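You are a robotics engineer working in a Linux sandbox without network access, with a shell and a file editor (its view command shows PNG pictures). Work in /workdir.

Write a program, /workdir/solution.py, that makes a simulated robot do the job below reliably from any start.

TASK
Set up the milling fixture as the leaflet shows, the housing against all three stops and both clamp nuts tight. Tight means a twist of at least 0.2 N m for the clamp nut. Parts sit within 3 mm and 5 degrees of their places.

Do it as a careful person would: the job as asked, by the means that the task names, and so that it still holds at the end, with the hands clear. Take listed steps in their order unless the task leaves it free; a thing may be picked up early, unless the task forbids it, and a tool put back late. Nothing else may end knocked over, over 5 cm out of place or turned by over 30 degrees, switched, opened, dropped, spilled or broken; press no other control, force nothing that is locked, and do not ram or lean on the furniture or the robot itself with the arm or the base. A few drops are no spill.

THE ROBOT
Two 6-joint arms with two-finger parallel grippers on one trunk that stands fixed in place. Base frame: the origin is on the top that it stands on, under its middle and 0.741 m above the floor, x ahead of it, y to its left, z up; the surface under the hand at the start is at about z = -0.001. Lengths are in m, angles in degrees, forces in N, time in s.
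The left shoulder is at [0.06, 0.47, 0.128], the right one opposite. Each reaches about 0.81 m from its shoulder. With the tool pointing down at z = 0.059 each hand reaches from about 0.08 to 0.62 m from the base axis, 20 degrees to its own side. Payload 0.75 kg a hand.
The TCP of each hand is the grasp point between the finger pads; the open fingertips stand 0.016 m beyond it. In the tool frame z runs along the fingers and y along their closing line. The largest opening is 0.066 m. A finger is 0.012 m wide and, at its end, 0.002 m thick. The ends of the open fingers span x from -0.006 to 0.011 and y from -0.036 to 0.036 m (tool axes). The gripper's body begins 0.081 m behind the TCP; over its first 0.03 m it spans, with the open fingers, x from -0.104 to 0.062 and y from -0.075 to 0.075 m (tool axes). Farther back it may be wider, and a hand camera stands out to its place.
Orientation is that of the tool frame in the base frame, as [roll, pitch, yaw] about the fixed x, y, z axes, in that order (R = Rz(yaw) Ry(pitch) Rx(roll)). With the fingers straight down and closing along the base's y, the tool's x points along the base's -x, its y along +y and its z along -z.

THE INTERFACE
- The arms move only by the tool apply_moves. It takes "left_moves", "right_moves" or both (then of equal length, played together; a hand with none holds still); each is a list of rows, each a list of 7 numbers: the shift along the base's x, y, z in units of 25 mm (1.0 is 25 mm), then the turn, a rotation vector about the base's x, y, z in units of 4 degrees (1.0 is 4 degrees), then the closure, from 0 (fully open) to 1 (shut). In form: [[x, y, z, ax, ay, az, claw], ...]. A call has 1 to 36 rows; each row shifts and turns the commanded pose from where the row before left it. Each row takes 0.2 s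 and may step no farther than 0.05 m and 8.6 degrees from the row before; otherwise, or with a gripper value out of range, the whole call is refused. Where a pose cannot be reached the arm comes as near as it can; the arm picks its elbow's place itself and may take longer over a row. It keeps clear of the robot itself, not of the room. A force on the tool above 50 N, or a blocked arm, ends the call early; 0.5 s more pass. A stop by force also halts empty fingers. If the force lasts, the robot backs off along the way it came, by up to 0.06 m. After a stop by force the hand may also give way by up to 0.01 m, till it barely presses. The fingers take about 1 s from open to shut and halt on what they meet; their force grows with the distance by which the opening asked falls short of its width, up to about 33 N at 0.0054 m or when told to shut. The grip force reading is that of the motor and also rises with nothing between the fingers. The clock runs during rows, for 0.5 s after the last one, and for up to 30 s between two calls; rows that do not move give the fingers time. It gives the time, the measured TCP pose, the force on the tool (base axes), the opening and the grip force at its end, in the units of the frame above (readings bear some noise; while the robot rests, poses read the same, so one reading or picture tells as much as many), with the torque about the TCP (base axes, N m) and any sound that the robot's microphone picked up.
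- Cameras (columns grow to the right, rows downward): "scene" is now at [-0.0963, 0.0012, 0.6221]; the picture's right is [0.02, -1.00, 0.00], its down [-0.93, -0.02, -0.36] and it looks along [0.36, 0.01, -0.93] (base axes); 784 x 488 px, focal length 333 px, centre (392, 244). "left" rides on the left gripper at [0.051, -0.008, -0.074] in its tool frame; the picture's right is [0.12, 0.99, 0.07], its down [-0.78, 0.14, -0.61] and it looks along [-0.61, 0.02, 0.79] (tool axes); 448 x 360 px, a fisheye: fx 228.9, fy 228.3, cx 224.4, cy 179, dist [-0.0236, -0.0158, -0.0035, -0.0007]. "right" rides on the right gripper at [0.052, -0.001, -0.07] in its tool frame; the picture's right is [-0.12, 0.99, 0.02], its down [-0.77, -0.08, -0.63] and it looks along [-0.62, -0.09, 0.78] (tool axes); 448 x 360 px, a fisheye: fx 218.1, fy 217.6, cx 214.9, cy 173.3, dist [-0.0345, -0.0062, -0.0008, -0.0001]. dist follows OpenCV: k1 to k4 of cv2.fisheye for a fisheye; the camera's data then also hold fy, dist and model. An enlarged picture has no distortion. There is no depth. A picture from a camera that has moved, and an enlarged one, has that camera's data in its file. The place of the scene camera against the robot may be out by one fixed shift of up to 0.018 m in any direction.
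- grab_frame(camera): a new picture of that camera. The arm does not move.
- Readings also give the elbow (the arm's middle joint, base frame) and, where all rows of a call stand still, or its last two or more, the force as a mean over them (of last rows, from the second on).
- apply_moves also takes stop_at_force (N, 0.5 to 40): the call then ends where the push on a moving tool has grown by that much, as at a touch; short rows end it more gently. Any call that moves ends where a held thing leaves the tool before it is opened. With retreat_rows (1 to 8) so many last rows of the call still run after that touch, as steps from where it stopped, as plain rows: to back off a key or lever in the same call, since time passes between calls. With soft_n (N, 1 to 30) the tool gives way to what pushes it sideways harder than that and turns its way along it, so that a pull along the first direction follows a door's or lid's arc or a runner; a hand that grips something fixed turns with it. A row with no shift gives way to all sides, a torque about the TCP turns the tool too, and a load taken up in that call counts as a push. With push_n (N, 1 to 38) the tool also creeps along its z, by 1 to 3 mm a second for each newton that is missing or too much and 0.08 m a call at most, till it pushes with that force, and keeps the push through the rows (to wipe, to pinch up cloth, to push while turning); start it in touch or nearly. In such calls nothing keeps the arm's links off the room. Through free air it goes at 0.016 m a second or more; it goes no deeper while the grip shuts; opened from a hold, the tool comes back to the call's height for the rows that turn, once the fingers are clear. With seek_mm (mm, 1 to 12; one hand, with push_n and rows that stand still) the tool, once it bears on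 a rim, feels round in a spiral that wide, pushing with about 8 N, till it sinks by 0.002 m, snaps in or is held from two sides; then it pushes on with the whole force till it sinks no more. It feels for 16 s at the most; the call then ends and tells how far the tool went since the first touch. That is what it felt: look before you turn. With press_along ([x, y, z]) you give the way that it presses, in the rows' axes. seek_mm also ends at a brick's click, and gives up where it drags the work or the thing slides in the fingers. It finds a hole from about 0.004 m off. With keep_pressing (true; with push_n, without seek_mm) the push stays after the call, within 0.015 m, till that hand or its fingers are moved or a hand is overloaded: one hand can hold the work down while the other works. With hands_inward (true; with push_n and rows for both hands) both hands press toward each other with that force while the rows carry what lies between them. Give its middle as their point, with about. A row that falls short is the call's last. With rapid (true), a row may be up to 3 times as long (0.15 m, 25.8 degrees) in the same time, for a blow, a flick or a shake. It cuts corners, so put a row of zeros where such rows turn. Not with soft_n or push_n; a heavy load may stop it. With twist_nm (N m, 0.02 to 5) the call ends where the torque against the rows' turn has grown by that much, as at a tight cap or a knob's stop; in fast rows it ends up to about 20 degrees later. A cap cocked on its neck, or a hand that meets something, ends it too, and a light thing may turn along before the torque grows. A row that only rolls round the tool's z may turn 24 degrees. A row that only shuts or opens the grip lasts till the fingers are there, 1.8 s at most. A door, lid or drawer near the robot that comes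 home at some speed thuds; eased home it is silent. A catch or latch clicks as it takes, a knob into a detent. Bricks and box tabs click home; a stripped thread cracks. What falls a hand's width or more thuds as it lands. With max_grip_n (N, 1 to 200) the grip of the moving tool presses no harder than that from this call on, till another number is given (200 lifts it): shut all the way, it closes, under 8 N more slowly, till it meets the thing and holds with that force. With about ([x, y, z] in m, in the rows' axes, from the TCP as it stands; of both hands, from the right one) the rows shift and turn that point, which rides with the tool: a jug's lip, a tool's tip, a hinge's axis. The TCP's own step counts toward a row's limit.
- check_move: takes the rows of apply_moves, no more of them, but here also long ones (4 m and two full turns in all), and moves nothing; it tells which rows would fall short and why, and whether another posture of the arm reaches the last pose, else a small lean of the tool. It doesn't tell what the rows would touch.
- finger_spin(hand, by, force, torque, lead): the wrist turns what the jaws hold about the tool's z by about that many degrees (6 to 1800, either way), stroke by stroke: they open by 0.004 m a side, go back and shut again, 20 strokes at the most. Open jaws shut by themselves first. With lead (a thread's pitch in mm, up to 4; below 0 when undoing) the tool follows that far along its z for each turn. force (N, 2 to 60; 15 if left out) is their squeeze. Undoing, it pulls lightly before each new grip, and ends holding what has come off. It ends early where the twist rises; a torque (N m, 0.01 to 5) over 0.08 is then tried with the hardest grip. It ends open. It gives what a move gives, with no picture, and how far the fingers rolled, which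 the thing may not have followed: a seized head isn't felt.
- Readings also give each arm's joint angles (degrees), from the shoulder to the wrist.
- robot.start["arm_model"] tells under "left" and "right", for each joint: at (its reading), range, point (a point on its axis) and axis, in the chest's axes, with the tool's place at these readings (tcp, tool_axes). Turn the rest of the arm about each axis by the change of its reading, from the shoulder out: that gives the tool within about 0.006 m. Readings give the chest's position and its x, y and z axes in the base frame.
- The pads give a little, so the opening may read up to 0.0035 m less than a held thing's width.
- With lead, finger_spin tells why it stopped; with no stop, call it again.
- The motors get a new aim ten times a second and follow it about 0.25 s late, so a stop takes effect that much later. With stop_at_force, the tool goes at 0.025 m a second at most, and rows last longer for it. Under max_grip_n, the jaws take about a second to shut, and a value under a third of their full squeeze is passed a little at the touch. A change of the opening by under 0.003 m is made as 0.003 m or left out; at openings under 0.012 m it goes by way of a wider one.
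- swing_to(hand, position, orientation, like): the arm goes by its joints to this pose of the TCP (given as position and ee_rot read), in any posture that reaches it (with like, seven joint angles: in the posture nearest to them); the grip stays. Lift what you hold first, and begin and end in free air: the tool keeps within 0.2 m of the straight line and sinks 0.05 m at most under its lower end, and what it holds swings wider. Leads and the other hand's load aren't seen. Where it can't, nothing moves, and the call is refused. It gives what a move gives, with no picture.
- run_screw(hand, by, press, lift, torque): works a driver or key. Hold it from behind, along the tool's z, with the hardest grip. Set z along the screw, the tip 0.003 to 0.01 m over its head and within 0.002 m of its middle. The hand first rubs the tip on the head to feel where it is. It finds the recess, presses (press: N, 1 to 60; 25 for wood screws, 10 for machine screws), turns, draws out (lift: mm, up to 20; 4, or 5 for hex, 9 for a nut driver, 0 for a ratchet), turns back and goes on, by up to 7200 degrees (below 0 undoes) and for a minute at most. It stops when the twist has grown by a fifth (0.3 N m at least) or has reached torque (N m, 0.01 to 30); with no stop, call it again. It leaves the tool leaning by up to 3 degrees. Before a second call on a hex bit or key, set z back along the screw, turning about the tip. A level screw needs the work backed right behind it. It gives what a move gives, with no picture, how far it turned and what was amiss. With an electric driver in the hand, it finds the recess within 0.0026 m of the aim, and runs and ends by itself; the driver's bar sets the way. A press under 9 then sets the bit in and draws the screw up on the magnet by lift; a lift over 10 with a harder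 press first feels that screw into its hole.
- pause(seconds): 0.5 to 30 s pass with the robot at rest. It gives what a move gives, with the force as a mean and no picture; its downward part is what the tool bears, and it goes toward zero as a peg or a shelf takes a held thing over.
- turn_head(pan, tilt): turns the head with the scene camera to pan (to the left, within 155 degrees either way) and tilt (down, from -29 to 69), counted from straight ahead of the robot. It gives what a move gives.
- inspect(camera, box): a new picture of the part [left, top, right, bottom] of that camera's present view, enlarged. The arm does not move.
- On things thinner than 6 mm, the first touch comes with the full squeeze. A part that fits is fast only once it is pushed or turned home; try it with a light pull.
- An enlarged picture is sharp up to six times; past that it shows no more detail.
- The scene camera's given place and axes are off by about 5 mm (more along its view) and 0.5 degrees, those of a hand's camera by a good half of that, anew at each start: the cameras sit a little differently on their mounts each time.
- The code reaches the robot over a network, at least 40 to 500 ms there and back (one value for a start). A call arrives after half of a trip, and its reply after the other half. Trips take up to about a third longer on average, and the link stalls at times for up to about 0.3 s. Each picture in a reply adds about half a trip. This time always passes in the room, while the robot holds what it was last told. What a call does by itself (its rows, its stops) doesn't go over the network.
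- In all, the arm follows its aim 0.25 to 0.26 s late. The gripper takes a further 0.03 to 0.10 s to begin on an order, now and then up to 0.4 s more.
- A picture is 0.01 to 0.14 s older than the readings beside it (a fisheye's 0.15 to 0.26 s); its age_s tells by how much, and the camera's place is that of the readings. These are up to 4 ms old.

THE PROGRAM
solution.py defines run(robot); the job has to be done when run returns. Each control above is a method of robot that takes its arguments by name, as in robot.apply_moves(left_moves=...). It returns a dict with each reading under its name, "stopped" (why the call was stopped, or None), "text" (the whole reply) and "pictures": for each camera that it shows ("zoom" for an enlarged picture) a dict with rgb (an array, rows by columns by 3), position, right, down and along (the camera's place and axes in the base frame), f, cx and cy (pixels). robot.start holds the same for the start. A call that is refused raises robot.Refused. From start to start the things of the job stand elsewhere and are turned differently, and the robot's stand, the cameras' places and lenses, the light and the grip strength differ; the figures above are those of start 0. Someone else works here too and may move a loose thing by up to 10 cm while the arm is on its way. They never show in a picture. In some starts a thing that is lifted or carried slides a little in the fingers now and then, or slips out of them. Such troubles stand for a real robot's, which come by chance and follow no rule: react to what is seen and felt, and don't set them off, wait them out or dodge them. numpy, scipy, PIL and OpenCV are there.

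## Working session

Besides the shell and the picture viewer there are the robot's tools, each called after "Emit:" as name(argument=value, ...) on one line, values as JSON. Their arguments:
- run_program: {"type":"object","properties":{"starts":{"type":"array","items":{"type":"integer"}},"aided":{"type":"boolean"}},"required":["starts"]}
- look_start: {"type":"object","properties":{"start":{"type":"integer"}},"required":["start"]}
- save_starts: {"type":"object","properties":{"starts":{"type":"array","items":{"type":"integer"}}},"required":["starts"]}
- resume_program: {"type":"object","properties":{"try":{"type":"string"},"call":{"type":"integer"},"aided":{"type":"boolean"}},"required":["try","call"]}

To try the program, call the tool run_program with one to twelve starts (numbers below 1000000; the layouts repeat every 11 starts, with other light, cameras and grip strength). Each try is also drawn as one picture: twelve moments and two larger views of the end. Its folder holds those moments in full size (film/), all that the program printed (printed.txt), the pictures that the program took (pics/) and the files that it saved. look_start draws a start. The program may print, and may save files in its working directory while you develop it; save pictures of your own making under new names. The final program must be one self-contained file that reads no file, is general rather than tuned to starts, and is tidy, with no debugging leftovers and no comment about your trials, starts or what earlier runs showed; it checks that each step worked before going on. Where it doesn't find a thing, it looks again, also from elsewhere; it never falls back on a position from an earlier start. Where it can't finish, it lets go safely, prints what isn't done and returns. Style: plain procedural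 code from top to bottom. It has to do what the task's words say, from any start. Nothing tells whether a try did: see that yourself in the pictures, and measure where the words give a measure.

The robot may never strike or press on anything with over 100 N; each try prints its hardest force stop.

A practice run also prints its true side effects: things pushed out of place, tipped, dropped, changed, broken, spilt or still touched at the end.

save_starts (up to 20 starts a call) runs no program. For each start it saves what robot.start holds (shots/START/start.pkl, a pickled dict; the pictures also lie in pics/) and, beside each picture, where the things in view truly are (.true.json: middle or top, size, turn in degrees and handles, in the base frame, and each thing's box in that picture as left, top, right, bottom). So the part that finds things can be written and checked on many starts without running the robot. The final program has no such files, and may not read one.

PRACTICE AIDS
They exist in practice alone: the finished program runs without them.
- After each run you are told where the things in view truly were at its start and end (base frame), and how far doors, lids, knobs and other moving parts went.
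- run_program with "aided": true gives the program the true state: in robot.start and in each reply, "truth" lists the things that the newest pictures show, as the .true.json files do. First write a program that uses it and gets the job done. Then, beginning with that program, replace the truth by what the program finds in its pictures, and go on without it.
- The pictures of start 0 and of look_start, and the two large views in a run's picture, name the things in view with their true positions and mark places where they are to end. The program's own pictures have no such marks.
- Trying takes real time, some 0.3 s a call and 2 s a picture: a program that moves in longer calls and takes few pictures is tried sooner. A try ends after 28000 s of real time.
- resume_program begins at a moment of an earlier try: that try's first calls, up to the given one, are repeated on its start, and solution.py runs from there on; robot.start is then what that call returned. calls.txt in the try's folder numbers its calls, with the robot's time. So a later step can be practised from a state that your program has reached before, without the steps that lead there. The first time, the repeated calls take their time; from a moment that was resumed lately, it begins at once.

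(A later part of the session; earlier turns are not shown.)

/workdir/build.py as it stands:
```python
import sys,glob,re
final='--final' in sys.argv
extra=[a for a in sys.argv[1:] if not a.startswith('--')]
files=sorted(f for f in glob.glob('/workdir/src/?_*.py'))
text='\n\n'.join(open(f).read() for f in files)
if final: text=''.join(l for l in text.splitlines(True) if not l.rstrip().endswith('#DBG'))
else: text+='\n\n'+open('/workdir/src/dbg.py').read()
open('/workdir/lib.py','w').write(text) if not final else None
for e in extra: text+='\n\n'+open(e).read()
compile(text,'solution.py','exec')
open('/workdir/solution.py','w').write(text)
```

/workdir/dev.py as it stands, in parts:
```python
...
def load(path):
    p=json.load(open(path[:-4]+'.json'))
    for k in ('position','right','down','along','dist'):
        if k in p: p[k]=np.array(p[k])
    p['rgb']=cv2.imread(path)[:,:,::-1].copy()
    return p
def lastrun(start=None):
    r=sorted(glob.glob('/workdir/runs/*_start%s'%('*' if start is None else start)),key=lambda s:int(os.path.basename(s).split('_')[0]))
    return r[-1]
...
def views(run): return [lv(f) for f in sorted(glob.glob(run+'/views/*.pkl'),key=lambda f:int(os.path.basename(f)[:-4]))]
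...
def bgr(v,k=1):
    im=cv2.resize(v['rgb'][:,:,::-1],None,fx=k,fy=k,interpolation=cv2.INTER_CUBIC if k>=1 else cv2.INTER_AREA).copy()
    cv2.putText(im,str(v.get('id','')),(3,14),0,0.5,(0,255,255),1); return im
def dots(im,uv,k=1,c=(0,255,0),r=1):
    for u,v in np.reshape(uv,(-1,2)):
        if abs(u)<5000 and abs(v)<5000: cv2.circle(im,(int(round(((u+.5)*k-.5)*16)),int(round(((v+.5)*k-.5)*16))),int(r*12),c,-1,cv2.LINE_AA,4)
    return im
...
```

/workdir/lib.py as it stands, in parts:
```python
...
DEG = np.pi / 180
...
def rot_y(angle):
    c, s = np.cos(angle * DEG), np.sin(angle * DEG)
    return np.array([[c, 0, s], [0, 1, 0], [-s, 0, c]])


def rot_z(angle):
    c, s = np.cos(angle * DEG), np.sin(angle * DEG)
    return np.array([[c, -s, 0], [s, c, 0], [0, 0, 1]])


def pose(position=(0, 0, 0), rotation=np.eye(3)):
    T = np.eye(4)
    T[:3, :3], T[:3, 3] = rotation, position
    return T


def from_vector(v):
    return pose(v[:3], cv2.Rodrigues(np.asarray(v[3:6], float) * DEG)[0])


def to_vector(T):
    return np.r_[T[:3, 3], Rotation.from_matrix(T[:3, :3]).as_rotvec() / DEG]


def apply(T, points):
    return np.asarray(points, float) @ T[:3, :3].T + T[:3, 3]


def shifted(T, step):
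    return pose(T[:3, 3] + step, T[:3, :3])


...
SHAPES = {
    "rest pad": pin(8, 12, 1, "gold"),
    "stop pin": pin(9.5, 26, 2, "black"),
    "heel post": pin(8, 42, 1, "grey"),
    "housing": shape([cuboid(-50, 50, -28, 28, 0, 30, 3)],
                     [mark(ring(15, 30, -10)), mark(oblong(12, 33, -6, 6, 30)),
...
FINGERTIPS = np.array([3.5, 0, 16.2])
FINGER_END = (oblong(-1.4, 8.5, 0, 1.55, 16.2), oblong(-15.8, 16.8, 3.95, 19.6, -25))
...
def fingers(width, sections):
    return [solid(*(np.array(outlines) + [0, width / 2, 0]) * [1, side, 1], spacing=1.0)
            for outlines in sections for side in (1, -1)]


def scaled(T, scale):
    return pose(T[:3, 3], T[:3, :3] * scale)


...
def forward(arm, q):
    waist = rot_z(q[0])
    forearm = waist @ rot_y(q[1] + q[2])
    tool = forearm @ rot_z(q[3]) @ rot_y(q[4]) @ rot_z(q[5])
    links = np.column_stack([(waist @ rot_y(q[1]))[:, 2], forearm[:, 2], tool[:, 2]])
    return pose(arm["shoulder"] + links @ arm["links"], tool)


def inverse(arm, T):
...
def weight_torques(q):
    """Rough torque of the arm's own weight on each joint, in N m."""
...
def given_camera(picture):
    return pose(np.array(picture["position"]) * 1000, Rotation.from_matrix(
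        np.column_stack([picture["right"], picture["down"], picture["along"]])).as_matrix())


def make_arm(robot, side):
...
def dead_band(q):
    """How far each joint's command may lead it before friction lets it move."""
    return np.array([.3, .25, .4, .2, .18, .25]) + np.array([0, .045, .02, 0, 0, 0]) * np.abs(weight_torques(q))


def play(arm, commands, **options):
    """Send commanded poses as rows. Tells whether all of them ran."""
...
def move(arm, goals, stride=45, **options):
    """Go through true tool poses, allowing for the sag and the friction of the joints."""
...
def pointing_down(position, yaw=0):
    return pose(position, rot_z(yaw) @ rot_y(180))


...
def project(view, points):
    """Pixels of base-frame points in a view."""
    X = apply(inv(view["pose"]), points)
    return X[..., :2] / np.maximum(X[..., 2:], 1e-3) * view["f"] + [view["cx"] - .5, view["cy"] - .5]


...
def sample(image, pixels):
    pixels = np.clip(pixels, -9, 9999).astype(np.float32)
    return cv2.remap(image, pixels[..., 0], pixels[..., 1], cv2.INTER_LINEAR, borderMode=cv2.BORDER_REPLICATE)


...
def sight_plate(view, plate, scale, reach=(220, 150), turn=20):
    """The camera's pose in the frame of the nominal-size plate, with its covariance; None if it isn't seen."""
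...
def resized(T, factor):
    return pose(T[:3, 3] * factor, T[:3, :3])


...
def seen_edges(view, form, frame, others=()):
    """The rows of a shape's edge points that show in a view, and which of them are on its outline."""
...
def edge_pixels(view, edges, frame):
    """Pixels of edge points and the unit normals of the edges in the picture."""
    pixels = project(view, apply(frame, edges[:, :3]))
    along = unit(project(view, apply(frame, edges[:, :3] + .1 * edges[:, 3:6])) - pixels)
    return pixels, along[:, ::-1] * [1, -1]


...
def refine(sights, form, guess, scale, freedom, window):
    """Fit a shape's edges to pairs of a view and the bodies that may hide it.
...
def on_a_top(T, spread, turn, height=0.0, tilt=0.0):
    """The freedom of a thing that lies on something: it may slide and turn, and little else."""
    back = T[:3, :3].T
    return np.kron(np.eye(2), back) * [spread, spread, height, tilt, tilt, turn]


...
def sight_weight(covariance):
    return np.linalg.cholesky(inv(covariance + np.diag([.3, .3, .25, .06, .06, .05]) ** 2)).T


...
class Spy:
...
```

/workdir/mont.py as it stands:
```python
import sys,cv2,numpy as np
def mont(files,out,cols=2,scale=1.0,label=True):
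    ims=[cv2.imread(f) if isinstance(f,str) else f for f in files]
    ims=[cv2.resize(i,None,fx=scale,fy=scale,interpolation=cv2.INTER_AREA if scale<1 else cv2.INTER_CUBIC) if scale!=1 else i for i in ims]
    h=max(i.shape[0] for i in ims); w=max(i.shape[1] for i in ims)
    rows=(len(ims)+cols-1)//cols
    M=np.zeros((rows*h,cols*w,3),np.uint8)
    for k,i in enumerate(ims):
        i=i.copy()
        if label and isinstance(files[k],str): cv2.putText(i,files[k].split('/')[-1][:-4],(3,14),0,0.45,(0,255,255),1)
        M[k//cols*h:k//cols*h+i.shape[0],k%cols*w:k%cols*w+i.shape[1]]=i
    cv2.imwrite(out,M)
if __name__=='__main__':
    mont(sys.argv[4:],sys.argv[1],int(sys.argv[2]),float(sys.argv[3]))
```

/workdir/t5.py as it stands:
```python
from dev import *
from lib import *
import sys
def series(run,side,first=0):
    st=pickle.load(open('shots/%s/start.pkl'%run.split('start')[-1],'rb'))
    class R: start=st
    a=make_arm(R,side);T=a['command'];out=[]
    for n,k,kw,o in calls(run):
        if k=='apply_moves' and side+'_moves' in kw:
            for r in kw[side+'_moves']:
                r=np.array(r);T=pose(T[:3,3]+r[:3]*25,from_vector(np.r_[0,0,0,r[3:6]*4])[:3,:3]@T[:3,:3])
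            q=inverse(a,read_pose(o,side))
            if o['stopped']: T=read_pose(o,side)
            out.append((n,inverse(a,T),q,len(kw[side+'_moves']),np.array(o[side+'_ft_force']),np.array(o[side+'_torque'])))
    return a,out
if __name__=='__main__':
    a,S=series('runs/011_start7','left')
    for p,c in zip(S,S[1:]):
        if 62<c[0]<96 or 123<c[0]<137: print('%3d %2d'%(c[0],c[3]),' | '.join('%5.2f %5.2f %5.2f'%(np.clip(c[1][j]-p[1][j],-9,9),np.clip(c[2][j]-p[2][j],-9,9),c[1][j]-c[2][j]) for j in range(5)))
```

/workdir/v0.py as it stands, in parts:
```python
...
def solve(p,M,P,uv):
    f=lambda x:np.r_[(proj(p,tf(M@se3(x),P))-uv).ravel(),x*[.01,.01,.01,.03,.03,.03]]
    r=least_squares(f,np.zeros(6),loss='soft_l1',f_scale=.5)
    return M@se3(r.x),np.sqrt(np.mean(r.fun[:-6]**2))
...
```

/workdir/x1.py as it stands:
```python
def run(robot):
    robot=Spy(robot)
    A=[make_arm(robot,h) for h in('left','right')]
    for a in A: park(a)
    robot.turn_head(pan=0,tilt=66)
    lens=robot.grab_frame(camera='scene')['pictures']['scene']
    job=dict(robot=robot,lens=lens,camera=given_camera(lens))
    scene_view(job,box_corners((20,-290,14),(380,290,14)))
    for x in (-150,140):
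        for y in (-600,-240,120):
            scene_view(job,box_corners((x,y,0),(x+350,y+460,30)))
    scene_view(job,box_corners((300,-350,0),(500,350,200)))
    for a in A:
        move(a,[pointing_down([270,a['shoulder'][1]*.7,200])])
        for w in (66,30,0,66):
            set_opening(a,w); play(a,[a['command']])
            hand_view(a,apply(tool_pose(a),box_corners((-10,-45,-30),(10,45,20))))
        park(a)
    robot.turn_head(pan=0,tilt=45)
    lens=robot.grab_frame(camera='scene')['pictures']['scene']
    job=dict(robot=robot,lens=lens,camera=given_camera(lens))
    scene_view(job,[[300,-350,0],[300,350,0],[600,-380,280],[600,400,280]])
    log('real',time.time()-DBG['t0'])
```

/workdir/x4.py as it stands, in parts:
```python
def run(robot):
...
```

View /workdir/v/a.png

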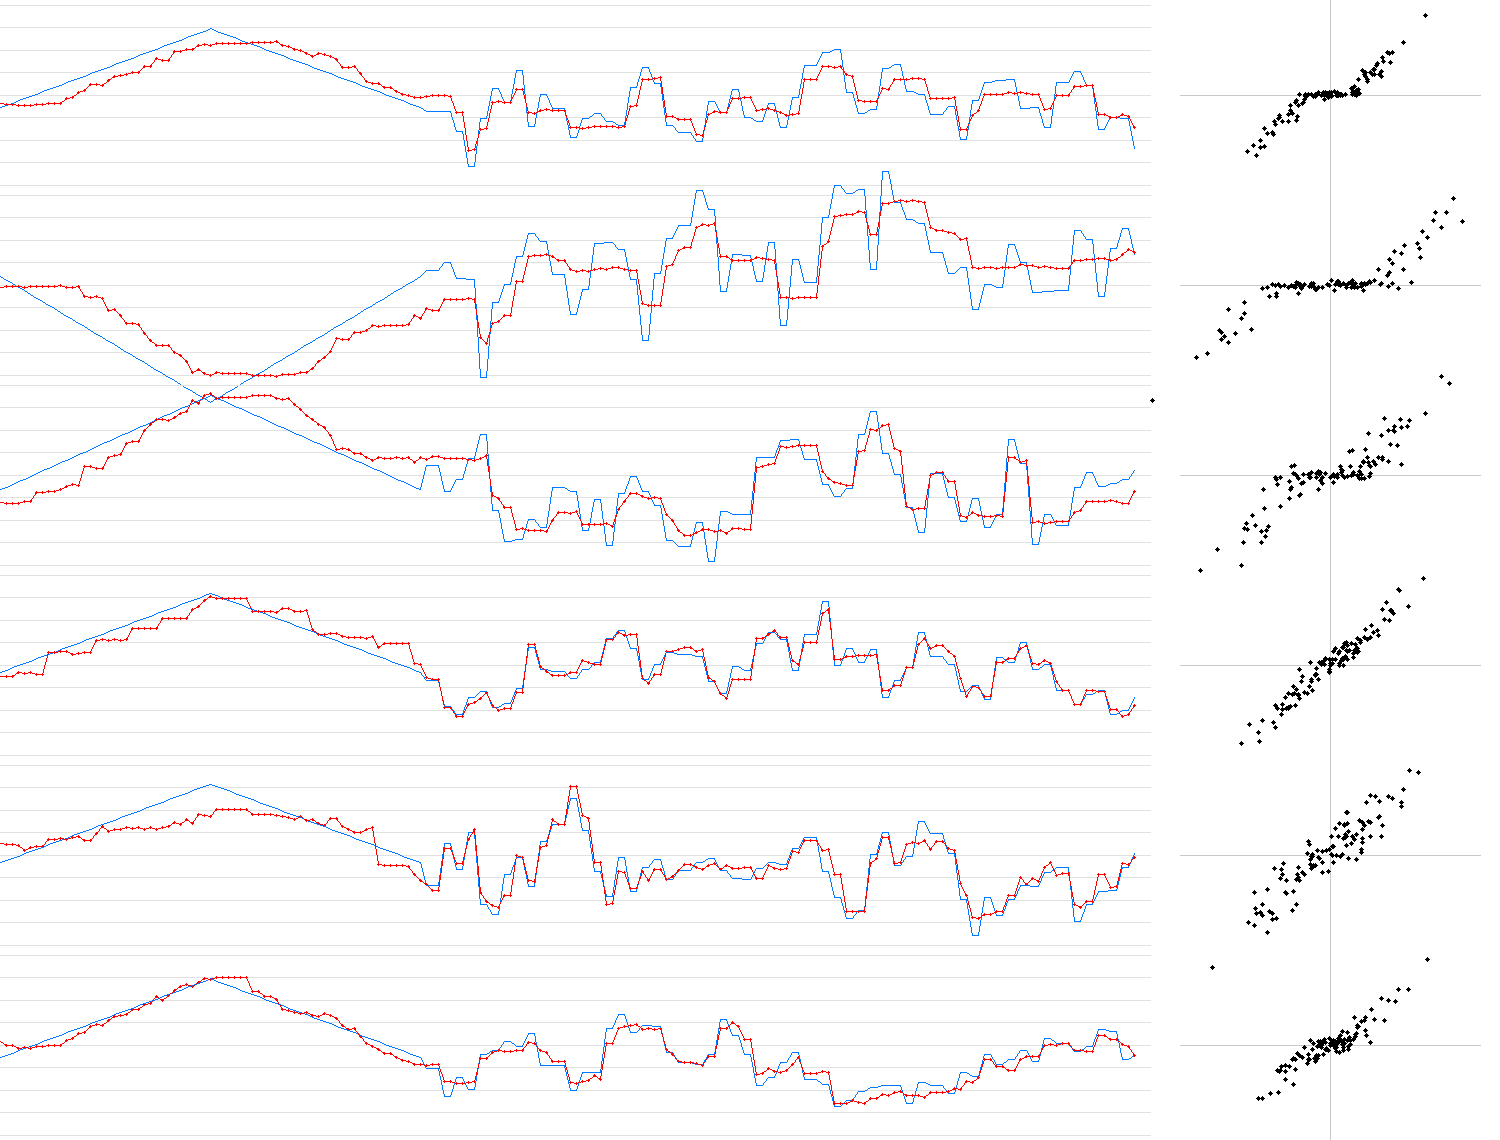

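```bash
cd /workdir && cat > t6.py <<'EOF'
from t5 import *
for run in('runs/012_start7','runs/012_start0'):
  for side in('left','right'):
    a,S=series(run,side)
    C=np.array([s[1] for s in S]);Q=np.array([s[2] for s in S]);rows=np.array([s[3] for s in S])
    q=Q.mean(0);T=forward(a,q);B=rot_z(q[0])
    J=np.array([B.T@(forward(a,q+d*.01)-T)[:3,3]/.01 for d in np.eye(6)]).T
    Jw=np.array([np.r_[(forward(a,q+d*.01)-T)[:3,3]/.01/1000/DEG,to_vector(pose(rotation=forward(a,q+d*.01)[:3,:3]@T[:3,:3].T))[3:]/.01] for d in np.eye(6)])
    tau=np.array([Jw@np.r_[s[4],s[5]] for s in S])
    def sim(b):
        x=C[0].copy();o=[]
        for c in C: x=np.clip(x,c-abs(b),c+abs(b));o.append(x)
        return np.array(o)
    def res(b):
        r=(sim(b)-Q)[72:]@J.T;return (r-r.mean(0)).ravel()
    f=least_squares(res,[.4,.7,.5,.1,.1,.1]);r=f.fun.reshape(-1,3)
    print(run,side,q,'band',f.x,'res',r.std(0),'step res',np.diff(r,axis=0)[rows[73:]==1].std(0),'hold move',(np.diff(Q,axis=0)@J.T)[rows[1:]==3].std(0),(np.diff(Q,axis=0)@J.T)[rows[1:]==11][1:].std(0))
    L=C-Q
    print('   kp',[ '%.2f(%.2f)'%(np.polyfit(L[72:,j],tau[72:,j],1)[0],np.corrcoef(L[72:,j],tau[72:,j])[0,1]) for j in range(6)],'mean tau',tau[72:].mean(0),'mean lead',L[72:].mean(0),weight_torques(q))
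    if run[-1]=='7' and side=='left':
        W=np.full((3*300,1500,3),255,'u1');P=(Q-q)@J.T;M=(sim(f.x)-q)@J.T;M-=(M-P)[72:].mean(0)
        for j in range(3):
            y=lambda v:int(j*300+150-v*12)
            for g in range(-12,13,2): cv2.line(W,(0,y(g)),(1500,y(g)),(225,225,225),1)
            for i in range(1,185):
                cv2.line(W,(i*8-8,y(M[i-1,j])),(i*8,y(M[i,j])),(255,120,0),1);cv2.line(W,(i*8-8,y(P[i-1,j])),(i*8,y(P[i,j])),(0,0,255),1)
        cv2.imwrite('v/a.png',W)
EOF
python3 t6.py
```

```text
runs/012_start7 left [-72.72  33.79  67.38   1.02  79.97 -72.84] band [0.31 0.7  0.41 0.07 0.09 0.1 ] res [0.71 0.6  1.09] step res [0.77 0.68 1.11] hold move [0.34 0.28 0.26] [0.   0.   0.03]
   kp ['-0.27(-0.31)', '-0.31(-0.36)', '-1.78(-0.74)', '-0.15(-0.20)', '-0.42(-0.17)', '-0.09(-0.57)'] mean tau [-0.    0.1   0.01 -0.   -0.05 -0.  ] mean lead [ 0.33 -0.71 -0.01 -1.06 -0.58  0.51] [ 0.    7.52  3.91 -0.01 -0.02  0.  ]
runs/012_start7 right [ 44.49  -1.23 112.62  -0.1   69.87  44.63] band [ 0.3  -0.36  0.44  0.08  0.05  0.1 ] res [0.66 0.72 0.78] step res [0.65 0.62 0.73] hold move [0.26 0.24 0.27] [0. 0. 0.]
   kp ['-0.32(-0.59)', '-0.31(-0.36)', '-1.58(-0.85)', '-0.13(-0.16)', '-0.07(-0.04)', '-0.05(-0.40)'] mean tau [ 0.01  0.06 -0.01  0.   -0.05 -0.  ] mean lead [-0.4   0.32 -0.49  0.44 -0.18 -0.55] [ 0.    3.57  3.71  0.   -0.02  0.  ]
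runs/012_start0 left [-72.64  32.77  69.19   0.61  79.32 -72.64] band [ 0.36  0.64  0.42  0.15 -0.05  0.1 ] res [0.93 0.79 1.44] step res [0.92 0.73 1.16] hold move [0.3  0.25 0.37] [0. 0. 0.]
   kp ['-0.24(-0.30)', '-0.33(-0.39)', '-1.57(-0.72)', '-0.12(-0.18)', '-0.40(-0.16)', '-0.09(-0.57)'] mean tau [0.01 0.23 0.17 0.01 0.02 0.01] mean lead [ 0.19  0.26 -0.76 -0.4   0.1   0.23] [ 0.    7.41  3.9  -0.01 -0.02  0.  ]
runs/012_start0 right [ 44.01  -2.33 112.52   0.1   70.01  44.02] band [ 0.32 -0.35  0.46 -0.07  0.11  0.1 ] res [0.74 0.75 0.84] step res [0.72 0.6  0.73] hold move [0.32 0.26 0.32] [0. 0. 0.]
   kp ['-0.21(-0.47)', '-0.41(-0.51)', '-1.39(-0.82)', '-0.03(-0.04)', '0.06(0.04)', '-0.07(-0.40)'] mean tau [-0.01  0.14  0.14 -0.01  0.    0.  ] mean lead [ 0.07  0.67 -0.3   0.06 -0.3   0.01] [ 0.    3.49  3.75 -0.   -0.    0.  ]
```

View /workdir/v/a.png

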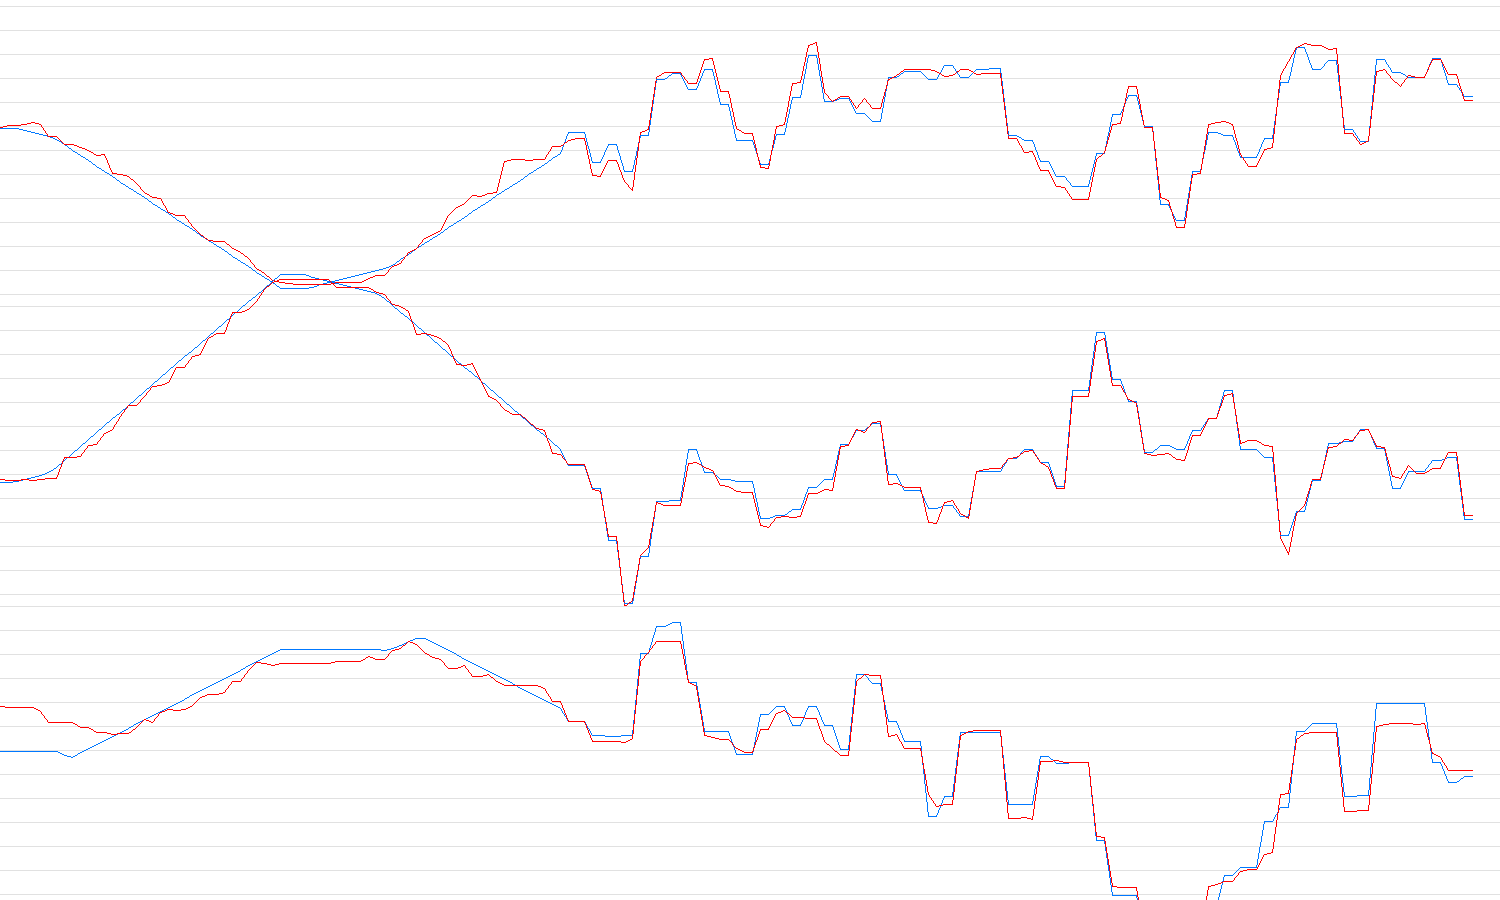

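```bash
cd /workdir && python3 - <<'EOF'
from dev import *
from lib import *
st=pickle.load(open('shots/7/start.pkl','rb'))
class R: start=st
a=make_arm(R,'left')
D=np.array([to_vector(inv(forward(a,v['joints']))@given_camera(v)@inv(a['mount'])) for v in views('runs/011_start7') if v.get('side')=='left'])
print(D.mean(0),D.std(0))
s=open('src/c_arm.py').read()
s=s.replace("np.array([.3, .25, .4, .2, .18, .25]) + np.array([0, .045, .02, 0, 0, 0]) * np.abs(weight_torques(q))","np.array([.32, .1, .43, .06, .06, .1]) + np.array([0, .075, 0, 0, 0, 0]) * np.abs(weight_torques(q))")
open('src/c_arm.py','w').write(s)
EOF
cat > x4.py <<'EOF'
def run(robot):
    robot=Spy(robot)
    A=[make_arm(robot,h) for h in('left','right')]
    rng=np.random.default_rng(int(abs(A[0]['joints'][1])*100))
    out=[]
    for a,p in zip(A,([200,30,130],[260,-280,130])):
      for rep in range(32):
        mode=rep%4
        goal=pointing_down(p+rng.normal(size=3)*10)
        move(a,[shifted(goal,[0,0,20]),goal],stride=10)
        E=[]
        for it in range(9):
            q=a['joints'];T=forward(a,q)
            if it in(6,7): goal=shifted(goal,[0,0,T[2,3]-goal[2,3]-4])
            miss=goal[:3,3]-T[:3,3];E.append(miss)
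            if it==8: break
            J=np.array([(forward(a,q+d*.01)-T)[:3,3]/.01 for d in np.eye(6)]).T
            c=inverse(a,a['command'])
            if mode==2:
                move(a,[shifted(T,miss*[.8,.8,it>=6])]);continue
            d=np.zeros(6)
            if it<6: d[[3,4]]=np.linalg.solve(J[:2,[3,4]],miss[:2])*.8
            else:
                d[[1,3,4]]=np.linalg.solve(J[:,[1,3,4]],miss*[.8,.8,1]);d[1]+=dead_band(q)[1]-a['slack'][1]
            c=c+d
            w=np.array([0,0,0,0,0,3.]) if mode==1 else np.array([0,0,0,.6,.6,0])
            play(a,[forward(a,c)] if mode==0 else [forward(a,c+w),forward(a,c-w*.6),forward(a,c)])
        out.append((a['side'],mode,np.array(E)))
    pickle.dump(out,open('out.pkl','wb'))
EOF
python3 build.py x4.py
```

```text
[ 0.09  0.08 -0.04  0.01  0.05  0.04] [0.17 0.18 0.16 0.05 0.04 0.04]
```

Emit:
run_program(starts=[7], aided=true)

```text
start 7: the program ran to its end; ended at 673 s after 577 calls; force stops 0; side effects: none; picture: runs/013_start7/film.png
truly, at the start (base frame, m): fixture plate middle [0.193, -0.095, 0.035], turned -90.0 degrees; rest pad middle [0.342, 0.198, 0.013], turned -14.0 degrees; rest pad middle [0.178, 0.245, 0.013], turned 45.0 degrees; rest pad middle [0.195, 0.2, 0.013], turned 0.0 degrees; stop pin middle [0.359, 0.153, 0.02], turned -19.0 degrees; stop pin middle [0.323, -0.364, 0.02], turned 107.0 degrees; stop pin middle [0.161, 0.29, 0.02], turned 120.0 degrees; heel post middle [0.325, 0.243, 0.028], turned -64.0 degrees; heel post middle [0.317, -0.411, 0.028], turned 65.0 degrees; setting block middle [0.308, -0.478, 0.021], turned 82.0 degrees; bearing housing middle [0.143, -0.316, 0.009], turned -63.0 degrees; strap clamp middle [-0.005, -0.21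, 0.0], turned -63.0 degrees; strap clamp middle [0.185, -0.518, 0.0], turned -85.0 degrees; clamp nut middle [0.052, 0.187, 0.002], turned -54.0 degrees; clamp nut middle [0.116, 0.099, 0.002], turned -62.0 degrees; heel block middle [0.315, -0.431, 0.004], turned -98.0 degrees
truly, at the end (base frame, m): fixture plate middle [0.193, -0.095, 0.035], turned -90.0 degrees; rest pad middle [0.342, 0.198, 0.013], turned -14.0 degrees; rest pad middle [0.178, 0.245, 0.013], turned 45.0 degrees; rest pad middle [0.195, 0.2, 0.013], turned 0.0 degrees; stop pin middle [0.359, 0.153, 0.02], turned -19.0 degrees; stop pin middle [0.323, -0.364, 0.02], turned 107.0 degrees; stop pin middle [0.161, 0.29, 0.02], turned 120.0 degrees; heel post middle [0.325, 0.243, 0.028], turned -64.0 degrees; heel post middle [0.317, -0.411, 0.028], turned 65.0 degrees; setting block middle [0.308, -0.478, 0.021], turned 82.0 degrees; bearing housing middle [0.143, -0.316, 0.009], turned -63.0 degrees; strap clamp middle [-0.005, -0.21, 0.0], turned -63.0 degrees; strap clamp middle [0.185, -0.518, 0.0], turned -85.0 degrees; clamp nut middle [0.052, 0.187, 0.002], turned -54.0 degrees; clamp nut middle [0.116, 0.099, 0.002], turned -62.0 degrees; heel block middle [0.315, -0.431, 0.004], turned -98.0 degrees
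```

```bash
cd /workdir && cat > t7.py <<'EOF'
from dev import *
O=pickle.load(open(lastrun()+'/out.pkl','rb'))
for side in('left','right'):
  for m in sorted(set(o[1] for o in O)):
    E=np.array([o[2] for o in O if o[0]==side and o[1]==m])
    print(side,m,np.sqrt((E[:,:,:2]**2).sum(2).mean(0)),'z',E[:,0,2].mean().round(1),E[:,0,2].std().round(1),E[:,-1,2].mean().round(1),E[:,-1,2].std().round(1))
EOF
python3 t7.py
```

```text
left 0 [1.79 1.38 0.72 0.62 0.82 1.1  0.68 0.64 0.65] z 2.5 1.7 2.2 1.3
left 1 [1.6  0.96 0.73 1.02 0.64 0.84 0.53 0.88 0.99] z 3.1 1.2 3.2 1.7
left 2 [1.88 1.61 0.71 0.49 0.44 0.45 0.59 1.1  0.79] z 3.7 1.3 2.2 1.3
left 3 [1.36 0.72 0.74 0.7  0.94 0.71 1.04 0.64 0.67] z 2.6 1.4 2.2 0.9
right 0 [2.69 1.31 0.84 0.7  0.89 1.07 0.66 1.01 0.72] z 1.7 0.7 1.2 0.5
right 1 [2.02 0.79 0.9  0.83 0.64 0.52 0.58 0.69 1.1 ] z 2.4 0.8 2.1 0.6
right 2 [2.07 1.9  1.31 0.51 0.52 0.73 0.65 1.58 1.21] z 2.6 0.9 0.9 1.2
right 3 [1.35 0.87 0.83 0.97 0.83 1.04 0.65 0.8  0.79] z 1.6 1.1 1.2 0.4
```

```bash
cd /workdir && grep -E "in hand|result|=====|down|width" runs/011_start7/log.txt | tail -27 | cut -c1-150; python3 - <<'EOF'
from dev import *
V=[v for v in views('runs/011_start7') if v['id']>123]
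print([v['id'] for v in V])
sel=[V[i] for i in (0,2,3,5,10,12,13,15,30,32,33,35)]
g=lambda im:(255*(im/255.)**.7).astype('u1')
mont([g(bgr(v)) for v in sel],'v/a.png',4,.85)
EOF
```

```text
[147 165s] ===== stop pin left [359. 153.  20.]
[158 178s] width 16.90 [ 2.  -3.5  0.3] moved [ 0.34 -1.51  0.4 ]
[164 183s] in hand [ 0.45 -0.15 -0.2   0.12 -2.    0.  ] 0.55 truth (array([360., 151.,  65.]), 0) [360.91 150.21  65.36] 2.40
[167 186s] in hand [ 0.39  0.11 -0.46 -0.16 -0.41  0.  ] 0.56 truth (array([226., -58.,  72.]), 0) [226.67 -58.49  71.71] 2.79
[176 197s] down 13 [ 0.73  1.31 13.75] [ 0.2  1.6 -0.4] 16.90
[178 199s] down 9 [ 0.22 -0.08 10.86] [ 0.6 -0.3  1.3] 16.90
[180 200s] down 4 [0.24 0.26 2.67] [-1.2  4.1 -0.7] 16.90
[182 202s] down -1 [ 0.26 -0.53  0.57] [ 1.6 -0.1  9.8] 16.90
[185 205s] result (array([229., -63.,  22.]), 0) [230.16 -62.74  21.62]
[186 209s] ===== stop pin right [ 323. -364.   20.]
[197 221s] width 16.70 [-0.5  1.6  1.5] moved [-2.51 -0.88 -1.41]
[203 226s] in hand [ 3.45 -0.12  0.74  0.38 -1.41 -0.  ] 0.62 truth (array([ 324., -366.,   61.]), 1) [ 325.01 -365.98   60.42] 1.47
[206 230s] in hand [ 0.12 -0.04 -0.02 -0.24 -0.9   0.  ] 0.58 truth (array([ 228., -125.,   64.]), 1) [ 228.98 -125.28   63.45] 1.16
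[218 242s] down 13 [ 0.43  0.25 13.72] [-0.1 -0.4  0.2] 16.70
[220 243s] down 9 [ 0.86  0.49 10.73] [0.4 0.4 2.6] 16.70
[222 244s] down 4 [1.1  0.17 3.33] [1.2 0.5 0.8] 16.90
[224 246s] down -1 [1.12 0.09 0.03] [ 1.6 -0.7  8.1] 16.90
[227 250s] result (array([ 229., -128.,   22.]), 0) [ 228.87 -128.36   21.53]
[228 252s] ===== heel post left [325. 243.  28.]
[239 264s] width 14.10 [0.5 0.  0.7] moved [0.29 0.01 0.34]
[245 268s] in hand [-0.05 -0.14 -0.5  -0.33  0.24 -0.  ] 0.67 truth (array([325., 242.,  70.]), 0) [325.88 241.46  69.57] 0.04
[248 272s] in hand [ 0.14  0.02 -0.27  0.06  0.16  0.  ] 0.68 truth (array([141., -93.,  80.]), 3) [141.24 -93.    80.37] 2.75
[260 284s] down 13 [ 1.15 -2.56 14.2 ] [ 0.8 -9.   0. ] 14.10
[262 286s] down 9 [ 0.61 -1.45 12.69] [ 0.7 -9.2  2.3] 14.10
[264 288s] down 4 [ 0.66 -1.9  12.69] [-0.6  0.   8. ] 14.10
[266 291s] down -1 [ 1.09 -3.78 13.  ] [-1.1  6.9 17.1] 14.10
[269 294s] result (array([147., -95.,  30.]), 0) [147.7  -95.43  29.47]
[125, 127, 136, 138, 140, 142, 146, 150, 159, 164, 167, 169, 175, 177, 179, 181, 185, 189, 198, 203, 206, 208, 217, 219, 221, 223, 227, 231, 240, 245, 248, 250, 259, 261, 263, 265, 269]
```

View /workdir/v/a.png

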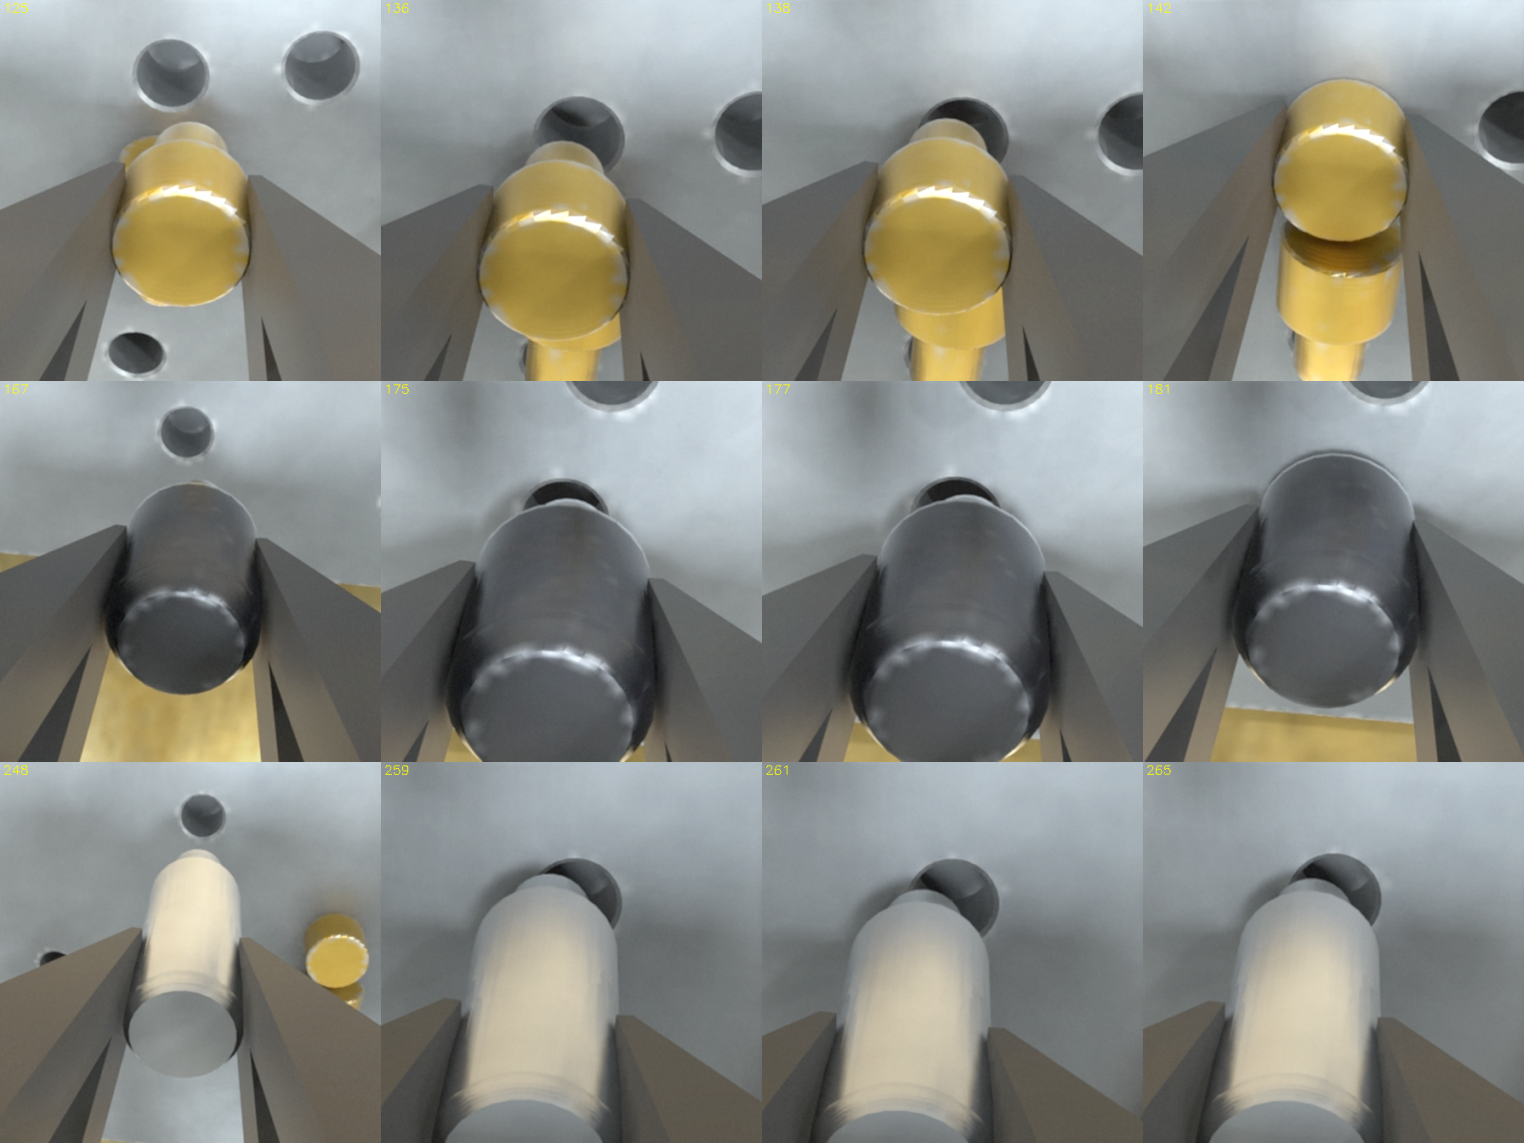

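```bash
cd /workdir
cat > t8.py <<'EOF'
from dev import *
from lib import *
V={v['id']:v for v in views('runs/011_start7')}
g=lambda im:(255*(im/255.)**.7).astype('u1')
ims=[]
for i,kind in((117,'rest pad'),(125,'rest pad'),(181,'stop pin'),(206,'stop pin'),(240,'heel post'),(248,'heel post')):
    v=V[i];s=v['job']['scale'];form=SHAPES[kind]
    gz=max(3,form['height']*s-18);G=pose([0,0,gz],rot_y(180))@pose(-FINGERTIPS)
    H=v['tool']@inv(G)
    if i in(117,181,240): H=pose(H[:3,3])
    H,sc=refine([(v,[(fingers(v['width'],[FINGER_END]),v['tool'])])],form,H,s,np.diag([2,1,2,.3,.3,0]),3)
    e,o=seen_edges(v,form,scaled(H,s));im=dots(g(bgr(v,1.15)),edge_pixels(v,e,scaled(H,s))[0],1.15)
    P,sp=refine([(v,[(form['solids'],scaled(H,s))])],SHAPES['plate'],v['job']['plate'],s,on_a_top(v['job']['plate'],1,0,.1),2)
    e,o=seen_edges(v,SHAPES['plate'],scaled(P,s));dots(im,edge_pixels(v,e,scaled(P,s))[0],1.15,(0,0,255))
    print(i,sc,(inv(v['tool'])@H)[:3,3],H[2,3]-v['job']['table'],P[:3,3]-v['job']['plate'][:3,3]);ims.append(im)
mont(ims,'v/a.png',3)
EOF
python3 t8.py
```

```text
117 0.5130893926324999 [ 3.12  0.05 18.59] 20.264533498983205 [0. 0. 0.]
125 0.6622968302162526 [ 3.67 -0.05 18.43] 53.027079784561394 [-0.12  0.   -0.01]
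181 0.5641090622620801 [ 2.45 -0.01 24.17] 22.71923220868765 [-0.06  0.1  -0.  ]
206 0.5726878613052795 [-0.03 -0.16 22.89] 61.79333513672739 [-0.01 -0.07  0.  ]
240 0.5452313964963146 [ 3.34 -0.19 39.17] 18.71928359197617 [0. 0. 0.]
248 0.6712143730875346 [ 3.38 -0.05 39.07] 71.72224013524611 [0.   0.04 0.  ]
```

View /workdir/v/a.png

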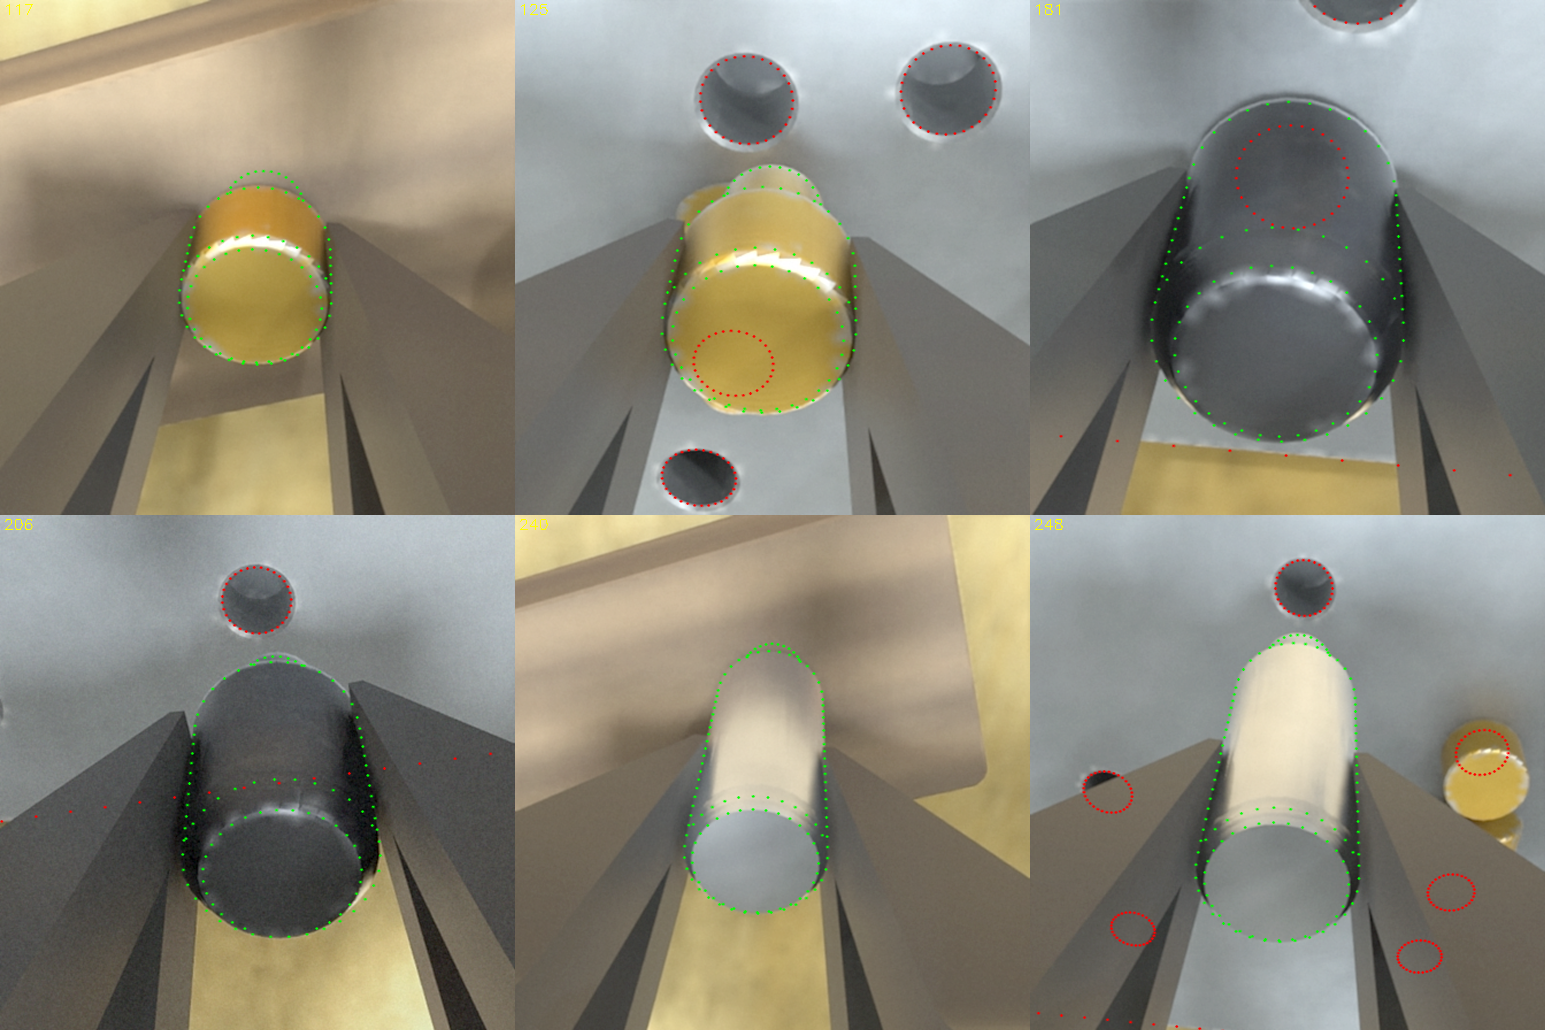

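```bash
cd /workdir && cat > t9.py <<'EOF'
from dev import *
from lib import *
NAMES={'bearing housing':'housing','strap clamp':'strap','clamp nut':'nut','rest pad':'rest pad','stop pin':'stop pin','heel post':'heel post','setting block':'setting block'}
def fake(st):
    V=views(f'runs/009_start{st}');tr=json.load(open(f'shots/{st}/pics/000_scene.true.json'))['things']
    p=tr[0];s=p['size'][0]/.28;table=p['foot_top_z'][0]*1000
    P=pose([p['centre'][0]*1000,p['centre'][1]*1000,table+22*s],rot_z(p['yaw']))
    seen=sight_plate(V[0],P,s);W=sight_weight(seen[1]);C0=V[0]['pose'];sp=np.array([11,11,12,.6,.6,.6,.3])
    f=least_squares(lambda x:np.r_[x,W@to_vector(seen[0]@inv(resized(inv(P@pose(rotation=rot_z(x[6]*.3)))@C0@from_vector(x*sp),1/s)))],np.zeros(7))
    C=C0@from_vector(f.x*sp);P=P@pose(rotation=rot_z(f.x[6]*.3))
    for v in V[:8]: v['pose']=C
    T=[(NAMES[t['name']],pose([t['centre'][0]*1000,t['centre'][1]*1000,table+(20*s if t['name'] in('rest pad','stop pin','heel post','setting block') else 0)],rot_z(t['yaw']))) for t in tr if t['name'] in NAMES]
    return dict(plate=P,scale=s,table=table,camera=C,things=[],fixed=[]),V,T,tr
if __name__=='__main__':
    from collections import defaultdict
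    R=defaultdict(list);ims=[]
    M=np.array([[1/3,1,0],[1/3,-1,1],[1/3,0,-1]])
    for st in range(11):
        job,V,T,tr=fake(st);s=job['scale']
        def col(p):
            v=max(V[1:7],key=lambda v:-abs((project(v,p)-[392,244])/[392,244]).max())
            return sample(cv2.blur(v['tone'],(7,7)),project(v,p)[None,None])[0,0]
        g=np.median([col(apply(job['plate'],[x,y,0])) for x in range(-120,121,20) for y in(-58,-30,8,58)],0)
        R['plate'].append(g@M)
        for k,P in T:
            R[k].append((col(apply(P,np.array(SHAPES[k]['spot'])*s))-g)@M)
            if k=='nut':R['table'].append((col(apply(P,[25,0,0]))-g)@M)
        print(st,[(t['centre'],t['size'],t['yaw']) for t in tr if t['name']=='leaflet'],len(T))
        ims.append(bgr(V[7],.48))
    for k,v in R.items(): print(k,np.min(v,0),np.median(v,0),np.max(v,0))
    mont(ims,'v/a.png',4)
EOF
python3 t9.py; grep -n "scene_view" x1.py
```

```text
0 [([0.437, 0.117, 0.135], [0.43, 0.197, 0.272], -96.0)] 14
1 [] 14
2 [([0.391, 0.052, 0.14], [0.454, 0.208, 0.287], -91.0)] 14
3 [([0.394, 0.109, 0.124], [0.406, 0.186, 0.257], -77.0)] 14
4 [([0.493, 0.078, 0.133], [0.425, 0.195, 0.268], -96.0)] 14
5 [([0.468, 0.059, 0.121], [0.398, 0.183, 0.252], -91.0)] 14
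6 [] 14
7 [] 14
8 [([0.518, 0.058, 0.122], [0.415, 0.19, 0.262], -86.0)] 14
9 [([0.451, -0.016, 0.136], [0.449, 0.206, 0.284], -85.0)] 14
10 [([0.505, -0.001, 0.117], [0.393, 0.18, 0.248], -86.0)] 14
plate [ 4.61 -0.08 -0.09] [ 4.84 -0.01 -0.01] [5.14 0.06 0.05]
rest pad [-0.48  0.16  0.59] [-0.3   0.23  0.85] [-0.15  0.3   1.38]
stop pin [-1.04 -0.02 -0.03] [-0.81  0.02  0.01] [-0.69  0.04  0.03]
heel post [-0.16 -0.    0.  ] [-0.02  0.02  0.03] [0.13 0.03 0.05]
setting block [-0.72  0.75 -0.13] [-0.61  0.92  0.13] [-0.45  1.09  0.4 ]
housing [-0.57 -0.2  -0.75] [-0.43 -0.1  -0.64] [-0.32 -0.04 -0.53]
strap [-1.06 -0.01 -0.04] [-0.83  0.02 -0.01] [-0.54  0.04  0.02]
nut [ 0.24 -0.03 -0.04] [0.42 0.01 0.  ] [0.76 0.02 0.02]
table [-0.02  0.09  0.21] [0.26 0.15 0.29] [0.48 0.28 0.43]
8:    scene_view(job,box_corners((20,-290,14),(380,290,14)))
11:            scene_view(job,box_corners((x,y,0),(x+350,y+460,30)))
12:    scene_view(job,box_corners((300,-350,0),(500,350,200)))
22:    scene_view(job,[[300,-350,0],[300,350,0],[600,-380,280],[600,400,280]])
```

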